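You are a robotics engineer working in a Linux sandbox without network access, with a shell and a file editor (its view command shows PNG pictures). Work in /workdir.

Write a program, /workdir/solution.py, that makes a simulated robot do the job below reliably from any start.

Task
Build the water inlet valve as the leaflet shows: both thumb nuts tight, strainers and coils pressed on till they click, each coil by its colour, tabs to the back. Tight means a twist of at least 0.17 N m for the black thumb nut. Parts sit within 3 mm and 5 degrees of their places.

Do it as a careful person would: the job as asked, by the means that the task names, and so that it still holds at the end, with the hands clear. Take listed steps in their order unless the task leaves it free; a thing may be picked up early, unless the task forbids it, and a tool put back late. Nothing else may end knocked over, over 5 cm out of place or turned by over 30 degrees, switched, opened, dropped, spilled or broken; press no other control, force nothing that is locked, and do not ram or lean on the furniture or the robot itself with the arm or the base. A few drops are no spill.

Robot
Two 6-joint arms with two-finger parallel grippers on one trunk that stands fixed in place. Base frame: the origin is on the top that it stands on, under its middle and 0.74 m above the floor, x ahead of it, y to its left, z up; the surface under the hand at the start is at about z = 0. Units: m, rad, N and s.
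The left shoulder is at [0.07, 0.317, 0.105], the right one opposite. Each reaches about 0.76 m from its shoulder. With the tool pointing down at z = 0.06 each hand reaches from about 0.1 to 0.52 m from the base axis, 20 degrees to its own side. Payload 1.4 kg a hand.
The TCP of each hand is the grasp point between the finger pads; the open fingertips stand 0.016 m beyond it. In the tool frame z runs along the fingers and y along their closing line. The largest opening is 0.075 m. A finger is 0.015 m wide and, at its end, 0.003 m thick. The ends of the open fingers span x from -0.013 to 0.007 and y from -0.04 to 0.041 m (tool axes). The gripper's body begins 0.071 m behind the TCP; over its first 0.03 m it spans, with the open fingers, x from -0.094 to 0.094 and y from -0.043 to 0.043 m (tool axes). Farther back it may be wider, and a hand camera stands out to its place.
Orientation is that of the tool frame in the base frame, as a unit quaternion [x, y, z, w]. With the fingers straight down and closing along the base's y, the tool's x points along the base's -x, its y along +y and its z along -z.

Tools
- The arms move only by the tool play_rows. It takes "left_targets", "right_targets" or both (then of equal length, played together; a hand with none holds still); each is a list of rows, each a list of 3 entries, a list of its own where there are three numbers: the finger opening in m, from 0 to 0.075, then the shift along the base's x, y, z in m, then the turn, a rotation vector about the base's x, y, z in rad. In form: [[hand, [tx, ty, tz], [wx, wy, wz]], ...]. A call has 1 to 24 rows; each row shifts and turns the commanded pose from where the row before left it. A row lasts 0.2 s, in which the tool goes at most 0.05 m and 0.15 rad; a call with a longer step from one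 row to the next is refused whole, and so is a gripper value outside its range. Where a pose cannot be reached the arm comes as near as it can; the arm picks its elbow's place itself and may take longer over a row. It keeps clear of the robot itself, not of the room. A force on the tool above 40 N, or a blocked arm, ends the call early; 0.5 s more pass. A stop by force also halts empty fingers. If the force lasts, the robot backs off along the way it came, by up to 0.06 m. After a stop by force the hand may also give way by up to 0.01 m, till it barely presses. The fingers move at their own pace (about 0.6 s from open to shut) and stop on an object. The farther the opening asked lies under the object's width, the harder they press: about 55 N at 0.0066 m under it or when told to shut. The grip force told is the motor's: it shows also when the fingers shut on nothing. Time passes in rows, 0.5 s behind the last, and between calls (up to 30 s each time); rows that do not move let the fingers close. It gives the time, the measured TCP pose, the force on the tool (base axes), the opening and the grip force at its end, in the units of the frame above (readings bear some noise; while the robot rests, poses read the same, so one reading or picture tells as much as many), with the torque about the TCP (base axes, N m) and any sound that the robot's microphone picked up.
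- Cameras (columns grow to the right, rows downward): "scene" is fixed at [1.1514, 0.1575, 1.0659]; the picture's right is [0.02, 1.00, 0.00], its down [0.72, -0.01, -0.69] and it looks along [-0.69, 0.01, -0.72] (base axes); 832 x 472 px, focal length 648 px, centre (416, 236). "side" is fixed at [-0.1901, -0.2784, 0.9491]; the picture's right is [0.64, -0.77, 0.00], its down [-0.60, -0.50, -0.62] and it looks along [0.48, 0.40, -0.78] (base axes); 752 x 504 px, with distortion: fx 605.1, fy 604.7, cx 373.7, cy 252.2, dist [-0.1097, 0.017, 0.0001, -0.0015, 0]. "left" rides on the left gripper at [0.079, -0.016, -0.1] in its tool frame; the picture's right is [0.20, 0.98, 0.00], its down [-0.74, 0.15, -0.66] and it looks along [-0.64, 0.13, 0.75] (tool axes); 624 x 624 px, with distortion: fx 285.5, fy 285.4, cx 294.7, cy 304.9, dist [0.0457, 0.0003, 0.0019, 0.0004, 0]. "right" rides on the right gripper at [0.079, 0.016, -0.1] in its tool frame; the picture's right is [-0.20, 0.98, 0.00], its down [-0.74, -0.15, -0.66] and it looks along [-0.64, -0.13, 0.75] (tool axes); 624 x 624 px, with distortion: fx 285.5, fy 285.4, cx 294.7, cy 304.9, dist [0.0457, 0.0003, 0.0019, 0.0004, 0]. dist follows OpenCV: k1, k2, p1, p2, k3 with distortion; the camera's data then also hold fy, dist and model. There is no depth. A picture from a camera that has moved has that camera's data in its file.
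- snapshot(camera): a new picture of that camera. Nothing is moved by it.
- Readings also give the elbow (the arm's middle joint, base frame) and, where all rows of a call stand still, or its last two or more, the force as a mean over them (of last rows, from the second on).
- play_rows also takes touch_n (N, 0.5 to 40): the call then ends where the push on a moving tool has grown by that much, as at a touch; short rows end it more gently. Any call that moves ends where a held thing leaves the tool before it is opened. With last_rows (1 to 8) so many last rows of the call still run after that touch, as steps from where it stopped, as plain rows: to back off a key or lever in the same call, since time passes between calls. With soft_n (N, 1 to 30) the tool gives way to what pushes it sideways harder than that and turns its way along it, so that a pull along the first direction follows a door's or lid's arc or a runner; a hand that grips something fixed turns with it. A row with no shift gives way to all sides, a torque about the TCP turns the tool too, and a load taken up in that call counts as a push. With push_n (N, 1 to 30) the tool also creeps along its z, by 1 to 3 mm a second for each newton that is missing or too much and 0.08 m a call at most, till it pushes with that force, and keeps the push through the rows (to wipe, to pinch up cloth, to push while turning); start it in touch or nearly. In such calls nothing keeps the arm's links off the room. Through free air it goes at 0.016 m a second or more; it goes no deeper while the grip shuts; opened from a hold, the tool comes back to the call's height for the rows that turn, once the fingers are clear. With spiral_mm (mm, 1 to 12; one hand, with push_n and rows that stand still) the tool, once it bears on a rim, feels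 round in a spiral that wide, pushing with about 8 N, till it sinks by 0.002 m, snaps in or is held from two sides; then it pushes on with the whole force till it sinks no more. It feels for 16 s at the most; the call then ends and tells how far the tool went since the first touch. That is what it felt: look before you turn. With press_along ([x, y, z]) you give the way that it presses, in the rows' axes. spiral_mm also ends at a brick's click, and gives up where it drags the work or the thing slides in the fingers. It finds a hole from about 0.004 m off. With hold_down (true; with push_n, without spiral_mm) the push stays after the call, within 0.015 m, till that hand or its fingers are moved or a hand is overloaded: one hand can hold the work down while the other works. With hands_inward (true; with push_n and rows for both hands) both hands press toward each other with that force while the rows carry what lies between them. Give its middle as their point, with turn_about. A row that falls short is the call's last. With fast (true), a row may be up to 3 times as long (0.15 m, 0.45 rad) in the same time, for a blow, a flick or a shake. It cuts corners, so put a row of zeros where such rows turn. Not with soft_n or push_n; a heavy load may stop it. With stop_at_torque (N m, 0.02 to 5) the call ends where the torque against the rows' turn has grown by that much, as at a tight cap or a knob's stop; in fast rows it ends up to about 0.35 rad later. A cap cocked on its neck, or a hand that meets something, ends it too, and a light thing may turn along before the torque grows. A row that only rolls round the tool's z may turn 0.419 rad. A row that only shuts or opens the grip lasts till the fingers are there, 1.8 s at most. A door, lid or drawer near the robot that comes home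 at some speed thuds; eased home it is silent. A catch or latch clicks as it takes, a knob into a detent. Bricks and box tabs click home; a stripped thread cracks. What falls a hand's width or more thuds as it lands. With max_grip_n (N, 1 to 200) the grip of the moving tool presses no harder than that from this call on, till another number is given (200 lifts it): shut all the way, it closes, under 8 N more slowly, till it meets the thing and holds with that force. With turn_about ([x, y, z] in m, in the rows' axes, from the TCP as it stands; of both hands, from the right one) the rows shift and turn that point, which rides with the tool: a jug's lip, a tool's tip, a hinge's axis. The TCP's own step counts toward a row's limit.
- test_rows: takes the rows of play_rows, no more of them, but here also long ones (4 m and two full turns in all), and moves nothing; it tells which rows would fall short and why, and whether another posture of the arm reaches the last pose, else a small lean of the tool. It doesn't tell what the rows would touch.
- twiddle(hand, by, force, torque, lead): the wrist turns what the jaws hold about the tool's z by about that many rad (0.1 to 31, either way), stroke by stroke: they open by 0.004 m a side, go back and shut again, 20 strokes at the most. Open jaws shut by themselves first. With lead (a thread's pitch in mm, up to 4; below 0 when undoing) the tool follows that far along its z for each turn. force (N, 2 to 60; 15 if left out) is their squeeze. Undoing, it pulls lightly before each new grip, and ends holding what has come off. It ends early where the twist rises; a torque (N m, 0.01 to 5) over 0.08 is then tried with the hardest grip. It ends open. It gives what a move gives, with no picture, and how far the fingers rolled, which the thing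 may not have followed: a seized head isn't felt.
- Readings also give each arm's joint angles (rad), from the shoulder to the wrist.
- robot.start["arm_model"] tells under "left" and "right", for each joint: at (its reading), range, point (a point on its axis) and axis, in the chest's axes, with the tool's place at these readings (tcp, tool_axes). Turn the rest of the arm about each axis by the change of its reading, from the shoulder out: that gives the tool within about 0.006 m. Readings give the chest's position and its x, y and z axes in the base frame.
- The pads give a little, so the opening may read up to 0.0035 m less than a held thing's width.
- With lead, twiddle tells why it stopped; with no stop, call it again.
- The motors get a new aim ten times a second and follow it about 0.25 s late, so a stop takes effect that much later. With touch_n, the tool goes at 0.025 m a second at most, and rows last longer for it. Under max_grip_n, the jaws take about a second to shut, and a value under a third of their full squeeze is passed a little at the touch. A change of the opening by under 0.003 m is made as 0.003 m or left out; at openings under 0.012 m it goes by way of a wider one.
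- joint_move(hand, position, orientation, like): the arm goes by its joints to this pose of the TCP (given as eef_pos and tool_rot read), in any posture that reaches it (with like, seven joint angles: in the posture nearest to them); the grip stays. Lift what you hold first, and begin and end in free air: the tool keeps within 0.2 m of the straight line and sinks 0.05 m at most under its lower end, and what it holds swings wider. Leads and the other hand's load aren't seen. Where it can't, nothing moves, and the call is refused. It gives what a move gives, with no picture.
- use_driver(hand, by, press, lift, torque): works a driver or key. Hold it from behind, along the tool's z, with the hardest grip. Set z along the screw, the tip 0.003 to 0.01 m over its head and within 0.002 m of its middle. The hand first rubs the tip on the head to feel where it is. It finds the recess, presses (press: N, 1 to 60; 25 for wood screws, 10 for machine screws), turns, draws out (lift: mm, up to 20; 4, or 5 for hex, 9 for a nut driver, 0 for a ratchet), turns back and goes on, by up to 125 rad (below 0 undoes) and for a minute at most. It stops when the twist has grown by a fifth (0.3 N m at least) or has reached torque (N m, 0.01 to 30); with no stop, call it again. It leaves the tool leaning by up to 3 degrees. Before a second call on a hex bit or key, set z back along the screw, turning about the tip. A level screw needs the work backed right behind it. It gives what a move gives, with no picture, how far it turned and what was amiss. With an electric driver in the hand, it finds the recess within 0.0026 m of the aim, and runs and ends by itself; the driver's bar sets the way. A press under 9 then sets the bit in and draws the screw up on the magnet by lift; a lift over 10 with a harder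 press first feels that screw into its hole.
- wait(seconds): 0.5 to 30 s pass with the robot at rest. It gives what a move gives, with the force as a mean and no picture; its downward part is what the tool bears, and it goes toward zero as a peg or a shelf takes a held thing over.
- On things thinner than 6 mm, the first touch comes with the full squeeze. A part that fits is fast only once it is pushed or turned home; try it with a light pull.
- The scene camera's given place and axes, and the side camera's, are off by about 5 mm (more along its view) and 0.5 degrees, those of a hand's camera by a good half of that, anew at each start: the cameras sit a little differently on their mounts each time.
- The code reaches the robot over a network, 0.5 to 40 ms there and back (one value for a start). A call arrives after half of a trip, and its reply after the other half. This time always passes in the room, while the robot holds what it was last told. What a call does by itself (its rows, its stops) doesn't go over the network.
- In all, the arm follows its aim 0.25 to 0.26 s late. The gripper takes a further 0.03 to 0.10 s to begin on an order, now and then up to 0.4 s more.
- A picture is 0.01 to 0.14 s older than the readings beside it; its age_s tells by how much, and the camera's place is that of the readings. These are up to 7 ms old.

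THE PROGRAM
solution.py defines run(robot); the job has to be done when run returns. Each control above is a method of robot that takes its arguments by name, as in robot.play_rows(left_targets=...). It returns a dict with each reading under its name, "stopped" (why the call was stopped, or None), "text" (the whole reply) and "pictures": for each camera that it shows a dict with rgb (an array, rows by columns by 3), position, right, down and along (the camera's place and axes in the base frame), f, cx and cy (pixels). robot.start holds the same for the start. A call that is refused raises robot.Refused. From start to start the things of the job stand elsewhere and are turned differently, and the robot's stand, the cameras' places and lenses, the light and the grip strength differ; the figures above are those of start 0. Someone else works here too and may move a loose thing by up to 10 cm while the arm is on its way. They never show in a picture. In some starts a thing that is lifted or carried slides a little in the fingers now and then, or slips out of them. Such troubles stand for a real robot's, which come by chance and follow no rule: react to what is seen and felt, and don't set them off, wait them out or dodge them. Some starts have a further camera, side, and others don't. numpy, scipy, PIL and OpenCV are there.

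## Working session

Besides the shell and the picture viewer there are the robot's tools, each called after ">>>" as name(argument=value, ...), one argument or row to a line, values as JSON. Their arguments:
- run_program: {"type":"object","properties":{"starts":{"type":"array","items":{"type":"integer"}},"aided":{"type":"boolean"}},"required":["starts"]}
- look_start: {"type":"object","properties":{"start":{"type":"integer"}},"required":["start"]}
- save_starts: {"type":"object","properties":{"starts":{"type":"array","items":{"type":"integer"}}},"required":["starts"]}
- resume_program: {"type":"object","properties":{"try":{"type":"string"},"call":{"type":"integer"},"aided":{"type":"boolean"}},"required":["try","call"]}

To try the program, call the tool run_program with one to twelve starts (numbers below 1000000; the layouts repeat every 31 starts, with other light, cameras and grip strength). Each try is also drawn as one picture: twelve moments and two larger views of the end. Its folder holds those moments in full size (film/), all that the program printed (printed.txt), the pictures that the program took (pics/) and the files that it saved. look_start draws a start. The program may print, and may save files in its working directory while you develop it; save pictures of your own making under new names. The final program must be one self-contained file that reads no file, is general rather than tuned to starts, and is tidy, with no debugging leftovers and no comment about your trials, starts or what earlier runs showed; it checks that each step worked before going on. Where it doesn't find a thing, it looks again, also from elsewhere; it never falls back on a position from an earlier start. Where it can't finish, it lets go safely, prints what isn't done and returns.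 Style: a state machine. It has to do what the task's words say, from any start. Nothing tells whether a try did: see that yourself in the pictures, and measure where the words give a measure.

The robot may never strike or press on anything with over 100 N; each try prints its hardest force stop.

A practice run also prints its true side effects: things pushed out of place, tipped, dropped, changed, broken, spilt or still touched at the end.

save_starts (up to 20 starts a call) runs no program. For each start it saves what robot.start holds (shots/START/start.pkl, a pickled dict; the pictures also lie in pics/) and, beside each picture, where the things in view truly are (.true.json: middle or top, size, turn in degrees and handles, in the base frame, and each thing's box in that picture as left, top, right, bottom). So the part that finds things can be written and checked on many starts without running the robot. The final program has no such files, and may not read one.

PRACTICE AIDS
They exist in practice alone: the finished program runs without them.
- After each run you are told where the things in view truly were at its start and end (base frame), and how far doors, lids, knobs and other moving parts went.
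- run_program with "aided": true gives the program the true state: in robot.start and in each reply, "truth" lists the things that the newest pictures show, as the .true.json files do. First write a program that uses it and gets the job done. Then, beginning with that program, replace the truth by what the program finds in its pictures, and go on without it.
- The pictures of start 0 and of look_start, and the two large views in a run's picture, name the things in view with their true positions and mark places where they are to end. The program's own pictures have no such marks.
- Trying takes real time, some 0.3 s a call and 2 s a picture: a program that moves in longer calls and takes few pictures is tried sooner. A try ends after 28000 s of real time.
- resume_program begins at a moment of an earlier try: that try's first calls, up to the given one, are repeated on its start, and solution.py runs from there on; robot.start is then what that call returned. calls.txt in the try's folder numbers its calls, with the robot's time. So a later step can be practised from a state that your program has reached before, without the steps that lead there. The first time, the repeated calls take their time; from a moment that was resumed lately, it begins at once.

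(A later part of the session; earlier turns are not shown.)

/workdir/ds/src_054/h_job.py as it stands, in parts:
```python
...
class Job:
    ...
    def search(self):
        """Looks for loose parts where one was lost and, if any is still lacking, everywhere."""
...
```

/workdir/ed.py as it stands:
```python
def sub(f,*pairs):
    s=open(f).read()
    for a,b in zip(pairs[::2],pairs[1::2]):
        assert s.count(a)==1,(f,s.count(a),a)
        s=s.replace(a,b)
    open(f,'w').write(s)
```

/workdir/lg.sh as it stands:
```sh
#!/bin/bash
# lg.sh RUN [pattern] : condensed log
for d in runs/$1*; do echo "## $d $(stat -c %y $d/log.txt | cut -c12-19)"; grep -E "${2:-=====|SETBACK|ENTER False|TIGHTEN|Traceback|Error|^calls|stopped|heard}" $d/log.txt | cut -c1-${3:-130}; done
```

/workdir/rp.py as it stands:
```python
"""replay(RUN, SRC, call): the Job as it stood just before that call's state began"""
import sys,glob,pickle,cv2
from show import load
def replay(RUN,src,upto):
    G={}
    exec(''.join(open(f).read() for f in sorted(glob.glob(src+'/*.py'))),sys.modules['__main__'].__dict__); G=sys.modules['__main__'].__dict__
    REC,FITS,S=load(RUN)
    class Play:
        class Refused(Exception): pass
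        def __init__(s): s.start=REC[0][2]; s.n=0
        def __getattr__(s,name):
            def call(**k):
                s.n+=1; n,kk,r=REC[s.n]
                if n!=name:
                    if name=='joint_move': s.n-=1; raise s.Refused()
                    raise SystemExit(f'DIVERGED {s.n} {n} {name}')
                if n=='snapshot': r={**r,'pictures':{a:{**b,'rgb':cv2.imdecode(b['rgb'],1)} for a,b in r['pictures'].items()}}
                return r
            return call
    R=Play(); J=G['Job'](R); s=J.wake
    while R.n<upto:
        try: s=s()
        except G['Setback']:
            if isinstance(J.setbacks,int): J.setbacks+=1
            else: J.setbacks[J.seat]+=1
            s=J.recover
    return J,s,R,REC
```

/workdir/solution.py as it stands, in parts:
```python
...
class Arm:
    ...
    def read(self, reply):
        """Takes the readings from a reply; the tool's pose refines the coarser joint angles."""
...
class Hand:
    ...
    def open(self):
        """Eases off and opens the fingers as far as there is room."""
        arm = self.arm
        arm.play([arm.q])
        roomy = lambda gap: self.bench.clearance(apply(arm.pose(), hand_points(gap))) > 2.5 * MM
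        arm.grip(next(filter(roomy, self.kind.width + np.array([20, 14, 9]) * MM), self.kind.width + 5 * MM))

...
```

```bash
cd /workdir && cat runs/054_start443/printed.txt | tail -20; ./lg.sh 054_start443 '=====|SURVEYED|PARTS|FALLEN|TAKEN|SETBACK|INSEAT' 220 | tail -40; cat mkres.py
```

```text
Setback: the white coil slipped out of the fingers.
Not done: blue coil at +46 mm.
## runs/054_start443 09:20:36
SURVEYED 2 2
PARTS [('blue coil', [185.0, -281.0, 3.0], -30)]
FALLEN [('white coil', 145, [258.0, -402.0, 4.0], -73)] TRUE [('white coil', 146, [0.276, -0.401, 0.024])]
===== white coil at +0 mm call 2228 t 2091.6 wall 2418 right part [ 257.99 -402.06    4.15] heading 0 lean -0.6 cost 15.10 place (array([ 206.84, -548.  ]), 0)
 TAKEN gap 0.0385 held [-10.19   0.08  28.07] tilt 0.8
SETBACK in pick: the white coil slipped out of the fingers [call 2237 pic 4] 
SURVEYED 6 2
PARTS [('blue coil', [186.0, -281.0, 3.0], -89)]
FALLEN [('white coil', 90, [269.0, -392.0, 4.0], -77)] TRUE [('white coil', 90, [0.286, -0.392, 0.019])]
===== white coil at +0 mm call 2257 t 2137.5 wall 2469 right part [ 269.12 -392.45    3.94] heading 0 lean -0.46 cost 5.14 place (array([ 221.19, -548.  ]), 0)
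 TAKEN gap 0.0395 held [-5.36 -0.12 23.12] tilt 0.5
SURVEYED 12 2
PARTS [('white coil', [201.0, -547.0, 1.0], 25)]
FALLEN [] TRUE [('white coil', 0, [0.217, -0.541, 0.015])]
===== white coil at +0 mm call 2301 t 2201.8 wall 2531 right part [ 201.18 -546.81    0.85] heading -90 lean 0 cost 0.01 place None
 TAKEN gap 0.0311 held [-0.1   0.03 30.51] tilt 0.7
 INSEAT 19 [0.31 0.63 1.87] [-0.52 -0.09 -0.59]
"""mkres.py RUN CALL [script]: solution.py goes on from the first state that began at or after CALL"""
import sys,io,os,pickle,base64,zlib,glob
from rp import replay
RUN,CALL=sys.argv[1],int(sys.argv[2]); cache=f'runs/{RUN}/job_{CALL}.pkl'
if not os.path.exists(cache):
    J,s,R,REC=replay(RUN,'ds/src_'+RUN[:3],CALL)
    J.views=[]
    class P(pickle.Pickler):
        def persistent_id(self,o):
            if o is R: return -1
            if isinstance(o,Kind): return next(i for i,k in enumerate(KINDS+FALLEN) if k is o)
    f=io.BytesIO(); P(f).dump(J)
    start={k:v for k,v in REC[0][2].items() if k!='pictures'}
    start['pictures']={k:{**v,'rgb':np.full_like(v['rgb'],60)} for k,v in REC[0][2]['pictures'].items()}
    pickle.dump((f.getvalue(),s.__name__,R.n,start),open(cache,'wb'))
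job,state,n,start=pickle.load(open(cache,'rb'))
blob=base64.b64encode(zlib.compress(open(cache,'rb').read())).decode()
head=f'''
import base64,zlib,io
def restore(R):
    job,state,R.n,R.start=pickle.loads(zlib.decompress(base64.b64decode({blob!r})))
    class U(pickle.Unpickler):
        def find_class(s,m,n): return globals()[n] if m=='__main__' else super().find_class(m,n)
        def persistent_load(s,i): return R if i<0 else (KINDS+FALLEN)[i]
    J=U(io.BytesIO(job)).load(); F=Job(R)
    for a,b in((J,F),(J.bench,F.bench)):
        for k,v in b.__dict__.items(): a.__dict__.setdefault(k,v)
    if isinstance(J.setbacks,int): J.setbacks,J.rounds=Counter(),Counter()
    return J,getattr(J,state)
STEPS={os.environ.get("STEPS",99)}
def experiment(R):
    J,s=restore(R); J.wake=s; t=J.tick_off; left=[STEPS]
    def tick():
        r=t(); left[0]-=1; return r if left[0] else J.withdraw
    J.tick_off=tick; J.run()
'''
open('solution.py','w').write(''.join(open(f).read() for f in sorted(glob.glob('src/*.py')))+open('dev.py').read()+head+(open(sys.argv[3]).read() if len(sys.argv)>3 else ''))
print('resume at call',n,'state',state)
```

View /workdir/runs/054_start443/film.png

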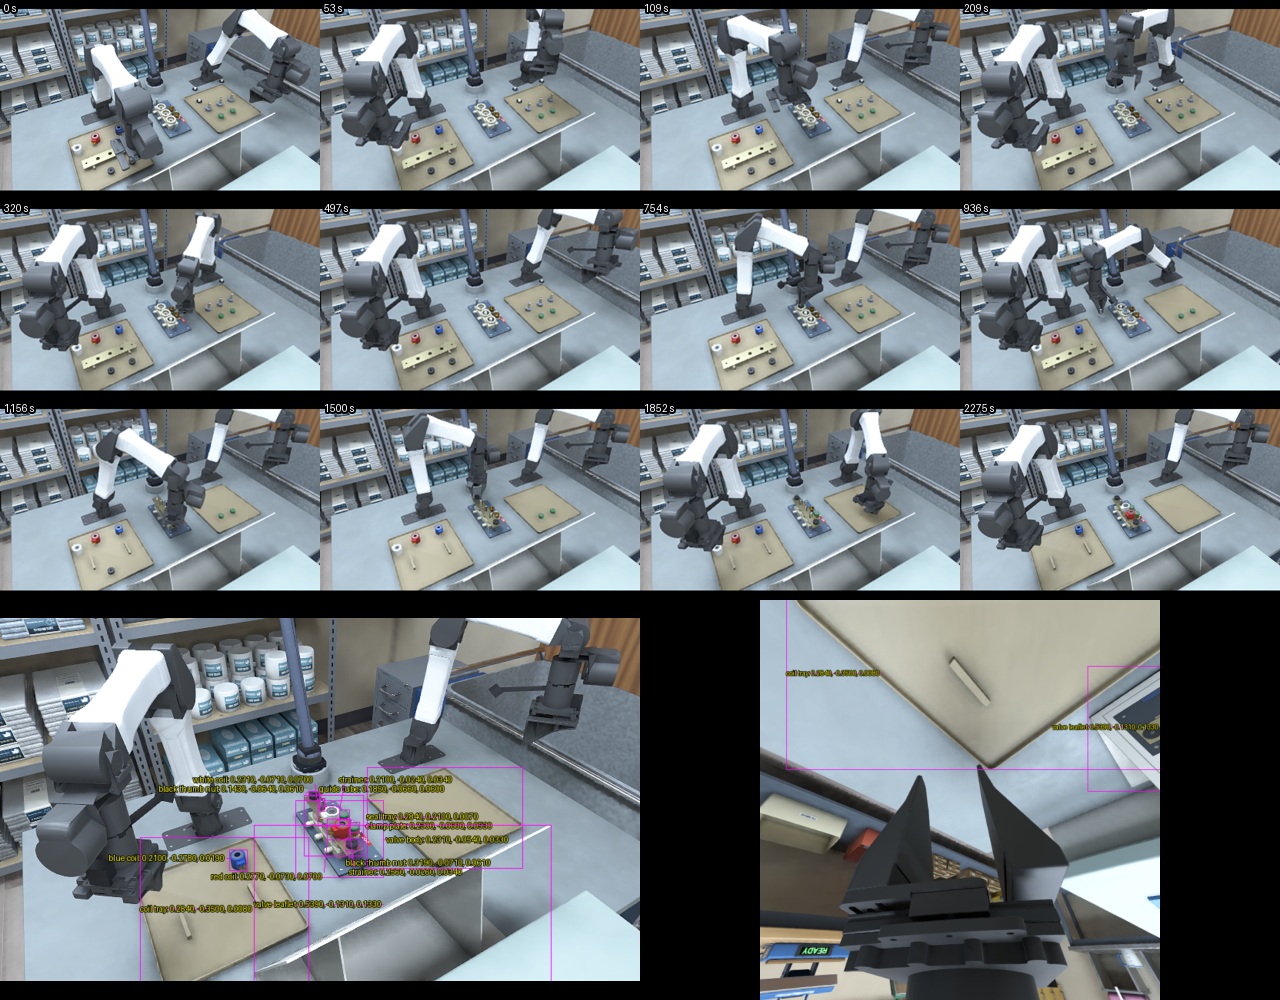

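```bash
cd /workdir && cat src/h_job.py && head -40 src/a_geometry.py
```

```text
# --------------------------------------------------------------------------- the state machine

class Job:
    """Each state is a method that does its bit and returns the next state."""

    PATIENCE = 10  # setbacks that one step may have

    def __init__(self, robot):
        self.bench = Bench(robot)
        self.planner = Planner(self.bench)
        self.views = []
        self.seat = None       # the step at hand
        self.fittings = None   # how the builder can bring a part into that seat
        self.part = self.hand = None
        self.place = None      # where the part is put down, unless it goes straight into the seat
        self.rest = None       # where it has come to rest in the seat
        self.fastened = False  # it has clicked, or it is tight
        self.unchecked = False  # a part may be in or on the seat
        self.spot = None       # where a part was lost
        self.doubtful = []     # seats that are to be checked once more
        self.setbacks, self.rounds = Counter(), Counter()  # for each seat

    def run(self):
        state = self.wake
        while state is not None:
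            try:
                state = state()
            except (Setback, self.bench.robot.Refused, ArithmeticError, ValueError) as setback:
                print(f"Setback: {setback}.")
                self.setbacks[self.seat] += 1
                endings = [self.give_up, self.withdraw, self.report]
                state = ([self.recover] * self.PATIENCE + endings)[self.setbacks[self.seat] - 1]

    # Getting to know the bench.

    def wake(self):
        bench = self.bench
        for arm in bench.arms:
            bench.calibrate_mount(arm, bench.robot.start["pictures"][arm.side])
            bench.park(arm)
        return self.survey

    def survey(self):
        self.views = self.bench.survey()
        return self.calibrate

    def calibrate(self):
        bench = self.bench
        guess = bench.find_valve(self.views)
        if guess is None:
            raise Setback("the valve is not to be seen")
        bench.builder, bench.helper = sorted(bench.arms, key=lambda arm: apart(arm.base, guess[:3, 3]))
        bench.valve = None
        bench.valve = bench.calibrate_joints(bench.builder, guess)
        bench.calibrate_joints(bench.helper, bench.valve)
        for view in self.views:
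            view.camera = view.arm.pose(view.joints) @ view.arm.mount
        bench.trays = find_trays(self.views, bench)
        bench.parts = find_parts(self.views, bench)
        self.seat = bench.seats[0]
        return self.choose if self.all_found() else self.search

    def all_found(self):
        return not any(self.bench.lacks(kind, self.bench.parts) for kind in KINDS)

    def search(self):
        """Looks for loose parts where one was lost and, if any is still lacking, everywhere."""
        bench, name, spot, self.spot = self.bench, self.seat.kind.name, self.spot, None
        older = bench.parts if spot is None else sorted(bench.parts, key=lambda part: -apart(part.position, spot))
        views = bench.survey(spot)
        if spot is None:
            bench.trays = find_trays(views, bench)
        if spot is None or bench.over_valve(spot, 0.05):
            views += bench.survey_valve()
        bench.note(with_fallen(find_parts(views, bench, name), views, bench, name), older)
        return self.choose if spot is None or self.all_found() else self.search

    # One step of the leaflet.

    def choose(self):
        """Picks a part for the seat at hand and the way to get at it; three vain grasps call for a drag."""
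        bench = self.bench
        self.hand = self.place = None
        parts = [part for part in bench.parts if part.kind.name == self.seat.kind.name]
        if not parts:
            raise Setback(f"no {self.seat.kind.name} is to be seen")
        on_valve = [part for part in parts if bench.over_valve(part.position)]
        if self.doubtful and self.seat.kind is PLATE and not on_valve:
            return self.review
        self.rounds[self.seat] += 1
        if self.rounds[self.seat] > 3 * self.PATIENCE:
            return self.give_up
        self.fittings = self.planner.fittings(self.seat)
        parts = on_valve or sorted(parts, key=lambda part: apart(part.position, bench.builder.base))
        ways = [(self.plan_grasp, self.pick), (self.planner.poke, self.drag)] if self.fittings else []
        if len(parts[0].spurned) % 4 == 3:
            ways.reverse()
        for (plan, state), self.part in product(ways, parts):
            grasp = plan(self.part)
            if grasp is not None:
                self.hand = Hand(bench, grasp)
                return state
        raise Setback(f"no {self.seat.kind.name} can be brought to its seat")

    def plan_grasp(self, part):
        """A grasp that takes the part straight into the seat, or else to a place on the way; or None."""
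        direct = None if part.kind.fallen else self.planner.direct(part, self.fittings)
        if direct is not None and not part.spurned:
            return direct
        grasp = self.planner.any_grasp(part)
        if grasp is not None and (direct is None or grasp.cost + 2 < direct.cost):
            self.place = self.planner.staging(grasp, part, self.fittings)
        return direct if self.place is None else grasp

    def drag(self):
        """A part that lies too close to something for the fingers is drawn clear and looked for anew."""
        self.part.doubted = True
        self.part.spurned.append(self.hand.grasp)
        if self.hand.approach(self.part):
            self.hand.drag(self.part)
        self.hand, self.spot = None, self.part.position
        return self.search

    def pick(self):
        hand, part = self.hand, self.part
        self.fastened, part.doubted = False, True
        part.spurned.append(hand.grasp)
        if not hand.approach(part):
            part.doubted, part.spurned = False, part.spurned[:-1]
            return self.choose
        hand.take(part)
        self.bench.parts.remove(part)
        self.rest = self.bench.valve @ self.seat.pose(0, NUT.seated + NUT.slide)
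        if part.kind is NUT and np.linalg.norm(part.position - self.rest[:3, 3] + UP * 3 * MM) < 6 * MM:
            self.rest[:2, 3] = part.position[:2]
            return self.screw
        hand.lift()
        if hand.jammed():
            return self.put_back
        return self.insert if self.place is None else self.put_aside if part.kind.fallen else self.hand_over

    def put_back(self):
        """A jammed part is tried once more with another grasp, but it is not forced."""
        print(f"The {self.seat.kind.name} is jammed on the rim of its tray.")
        self.hand.lower(self.part.pose)
        self.hand.let_go()
        self.bench.parts.append(self.part)
        return self.choose if len(self.part.spurned) < 2 else self.withdraw

    def hand_over(self):
        """A fallen part that is let go settles by itself, so it has to be looked for."""
        placed = self.hand.set_down(self.place)
        if self.hand.kind.fallen:
            self.hand, self.spot = None, placed[:3, 3]
            return self.search
        self.bench.parts.append(Part(self.seat.kind, placed))
        return self.choose

    def insert(self):
        if self.seat.kind is PLATE:
            self.doubtful = [seat for seat in self.bench.seats if seat.kind is TUBE]
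        self.rest = self.hand.insert(self.seat, self.fittings[self.hand.grasp.heading][1])
        return {"lay": self.release, "press": self.press, "screw": self.screw}[self.seat.kind.fasten]

    def press(self):
        """A coil is pressed on as it is held; round a strainer, the fingertips would bear on the port."""
        self.fastened = self.seat.kind in COILS and self.hand.press()
        return self.release if self.fastened else self.press_on_top

    def press_on_top(self):
        self.hand.get_on_top(self.rest)
        self.fastened = self.hand.press()
        if not self.fastened:
            raise Setback(f"the {self.seat} does not click")
        return self.release

    def screw(self):
        self.fastened = self.hand.screw(self.rest)
        return self.release

    def release(self):
        self.hand.let_go()
        return self.check

    def check(self):
        if not self.is_done(self.bench.in_seat(self.seat, self.bench.picture(self.hand.arm))):
            raise Setback(f"the {self.seat} is not home")
        return self.tick_off

    def is_done(self, T):
        return T is not None and self.seat.holds(T) and (self.fastened or self.seat.kind.fasten == "lay")

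    def tick_off(self):
        self.seat.done, self.hand = True, None
        self.fastened = self.unchecked = False
        waiting = [seat for seat in self.bench.seats if not seat.done]
        if waiting:
            self.seat = waiting[0]
            return self.choose
        return self.withdraw

    # Setbacks and endings.

    def recover(self):
        """A part that is still held gets another go, or is put down to be taken anew."""
        bench, hand = self.bench, self.hand
        if self.seat is None:
            return self.survey
        if hand is not None and hand.holding() and not self.fastened:
            hand.lift()
            if bench.valve_lost:
                bench.refind_valve()
                return self.put_aside
            return self.insert if self.place is None and self.setbacks[self.seat] % 2 else self.put_aside
        if hand is not None:
            self.hand, self.spot = None, hand.arm.pose()[:3, 3]
            self.unchecked = bench.over_valve(self.spot, 0.03)
            hand.let_go()
        if self.setbacks[self.seat] % 3 == 0:  # what is seen near that spot may be no part at all
            self.spot = None
        if bench.valve_lost:
            bench.refind_valve()
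        return self.inspect if self.unchecked else self.search

    def put_aside(self):
        self.fittings = self.planner.fittings(self.seat)
        self.place = self.planner.staging(self.hand.grasp, self.part, self.fittings)
        if self.place is None:
            raise Setback(f"there is no room to put the {self.seat.kind.name} down")
        return self.hand_over

    def review(self):
        """The tubes stand loose till the plate is on, so a mishap with it may have unseated one."""
        self.seat = self.doubtful.pop()
        self.seat.done, self.unchecked = False, True
        return self.inspect

    def inspect(self):
        """Takes a close look at the seat: its part may be home, sit askew or be missing."""
        bench, seat, kind = self.bench, self.seat, self.seat.kind
        bench.parts = [part for part in bench.parts if not bench.over_valve(part.position)]
        self.fittings = self.planner.fittings(seat)
        headings = sorted(self.fittings, key=lambda heading: self.fittings[heading][0])
        seen = None
        for heading, height in zip(headings * 2, LOOK * bench.chance.uniform([0.4, 0.8], [0.7, 1.3])):
            over = seat.pose(self.fittings[heading][1], kind.mouths[0] + kind.top - kind.tips + height)
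            tool = bench.valve @ over @ Grasp(bench.builder, kind, heading).tool()
            bench.travel(bench.builder, bench.builder.reaching(tool))
            T = bench.in_seat(seat, bench.picture(bench.builder))
            if self.is_done(T):
                return self.tick_off
            seen = seen if T is None else T
        self.unchecked = seen is None
        if seen is None:
            return self.tick_off if self.fastened else self.search
        bench.parts.append(Part(kind, bench.valve @ seen))
        return self.choose

    def give_up(self):
        """Puts down what is held, on the bare table if there is room."""
        hand = self.hand
        if hand is not None and hand.holding() and not self.fastened:
            hand.lift()
            self.put_aside()
            self.hand_over()
        return self.withdraw

    def withdraw(self):
        if self.hand is not None and self.hand.held is not None:
            self.hand.let_go()
        if self.bench.active is not None:
            self.bench.park(self.bench.active)
        return self.report

    def report(self):
        missing = [str(seat) for seat in self.bench.seats if not seat.done]
        print("Not done: " + ", ".join(missing) + "." if missing else "The valve is built.")


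def run(robot):
    Job(robot).run()
"""Builds the water inlet valve: diaphragms, guide tubes, clamp plate, nuts, strainers, coils.

Things are found in the hand cameras' pictures by fitting outline models.  The arm nearer to the
valve builds; the other one hands over what lies beyond its reach by setting it down between them.
Lengths are metres, except in the shape models, which are written in millimetres.
"""
from collections import Counter
from copy import copy
from dataclasses import dataclass, field, replace
from functools import lru_cache
from itertools import islice, product

import cv2
import numpy as np
from scipy.optimize import least_squares
from scipy.spatial.transform import Rotation

MM = 1e-3
DEG = np.pi / 180
UP = np.array([0.0, 0.0, 1.0])


class Setback(Exception):
    """A step did not work; the job goes back to looking at how things stand."""


# ---------------------------------------------------------------------------------- geometry

def rot(vector):
    return cv2.Rodrigues(np.array(vector, float))[0]


def rotvec(matrix):
    return Rotation.from_matrix(matrix).as_rotvec()


def pose(rotation=None, position=(0, 0, 0)):
    T = np.eye(4)
    T[:3, 3] = position
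    if rotation is not None:
```

```bash
cd /workdir && for f in src/*.py; do echo "--- $f"; head -4 $f | cat -A | cut -c1-130; echo ...; tail -3 $f | cat -A | cut -c1-130; done; python -m pyflakes --version; python -m pycodestyle --version
```

```text
--- src/a_geometry.py
"""Builds the water inlet valve: diaphragms, guide tubes, clamp plate, nuts, strainers, coils.$
$
Things are found in the hand cameras' pictures by fitting outline models.  The arm nearer to the$
valve builds; the other one hands over what lies beyond its reach by setting it down between them.$
...
    return rot(UP * heading) @ rot([0, -lean, 0]) @ np.diag([-1.0, 1.0, -1.0])$
$
$
--- src/b_arm.py
# -------------------------------------------------------------------------------------- arms$
$
class Chain:$
    """Kinematics of one arm, from the robot's own description of it."""$
...
        return self.play([self.aim], **options)$
$
$
--- src/c_vision.py
$
$
# ------------------------------------------------------------------------ pictures and outlines$
$
...
    return best$
$
$
--- src/d_models.py
# ------------------------------------------------------------------------------------- shapes$
# The valve's frame: x along the row of bowls from HOT to COLD, y toward the back, z up from the top.$
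$
BOWLS, POSTS, PORTS = (-46, 0, 46), (-88, 88), (-23, 23)$
...
    return shape$
$
$
--- src/e_search.py
$
$
# ------------------------------------------------------------------------------ finding things$
$
...
        if supports[part] > 1.1 * max(rivals + [11]) and bench.lacks(part.kind, others):$
            parts = others + [part]$
    return parts$
--- src/f_bench.py
$
$
# ------------------------------------------------------------------ what is known about the bench$
$
...
                          np.r_[arm.offset, guess[:2, 3], 0, yaw_of(guess), 0, 0, 0], max_nfev=10).x$
        arm.offset, arm.stand, arm.mount = x[:6], pose(None, -UP * x[8]), mount(x)$
        return standing([x[6], x[7], 0], x[9]), np.abs(misfits(x)).max()$
--- src/g_hands.py
$
$
# ----------------------------------------------------------------------------------- handling$
$
...
                    return True$
        return False$
$
--- src/h_job.py
$
$
# --------------------------------------------------------------------------- the state machine$
$
...
$
def run(robot):$
    Job(robot).run()$
python3.13: No module named pyflakes
python3.13: No module named pycodestyle
```

```bash
cd /workdir && python - <<'E'
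from ed import sub
sub('src/h_job.py','ArithmeticError, ValueError) as setback','ArithmeticError, LookupError, ValueError) as setback')
E
cat > final.py <<'E'
import glob,ast,re,collections
text='\n\n\n'.join(open(f).read().strip('\n') for f in sorted(glob.glob('src/*.py')))+'\n'
open('solution.py','w').write(text)
tree=ast.parse(text)
print('lines',text.count('\n'),'long',sum(len(l)>120 for l in text.split('\n')),'trailing ws',sum(l!=l.rstrip() for l in text.split('\n')),'3+ blanks',len(re.findall(r'\n{4,}',text)))
words=collections.Counter()
for n in ast.walk(tree):
    if isinstance(n,ast.Name) and isinstance(n.ctx,ast.Load): words[n.id]+=1
    if isinstance(n,ast.Attribute) and isinstance(n.ctx,ast.Load): words[n.attr]+=1
for n in ast.walk(tree):
    if isinstance(n,(ast.FunctionDef,ast.ClassDef)) and not words[n.name] and not n.name.startswith('__'): print('unused def',n.name)
    if isinstance(n,(ast.Import,ast.ImportFrom)):
        for a in n.names:
            if not words[a.asname or a.name]: print('unused import',a.name)
    if isinstance(n,ast.Attribute) and isinstance(n.ctx,ast.Store) and not words[n.attr]: print('unused attr',n.attr,n.lineno)
    if isinstance(n,ast.Name) and isinstance(n.ctx,ast.Store) and not words[n.id] and n.id!='_': print('unused name',n.id,n.lineno)
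    if isinstance(n,ast.FunctionDef):
        loads={m.id for m in ast.walk(n) if isinstance(m,ast.Name) and isinstance(m.ctx,ast.Load)}
        for m in ast.walk(n):
            if isinstance(m,ast.Name) and isinstance(m.ctx,ast.Store) and m.id not in loads and m.id!='_': print('unused local',n.name,m.id,m.lineno)
        for a in n.args.args:
            if a.arg not in loads and a.arg not in('self','cls'): print('unused arg',n.name,a.arg)
for i,l in enumerate(text.split('\n'),1):
    if re.search(r'\bopen\(|truth|pickle|imwrite|imread|\bdebug|TODO|trial|start \d',l): print('suspect',i,l)
    if 'print(' in l: print('print',i,l.strip())
E
./mk.sh; python smoke.py 028_start52 130; python final.py; cp -r src ds/src_055; cp solution.py ds/final_055.py; python -c "import solution; print(solution.run)"
```

```text
lines 2446 long 0 trailing ws 0 3+ blanks 0
suspect 1961     def open(self):
suspect 1969         self.open()
suspect 2086         self.open()
print 2194 print(f"Setback: {setback}.")
print 2309 print(f"The {self.seat.kind.name} is jammed on the rim of its tray.")
print 2442 print("Not done: " + ", ".join(missing) + "." if missing else "The valve is built.")
<function run at 0x7f3638db6020>
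smoke ok
```

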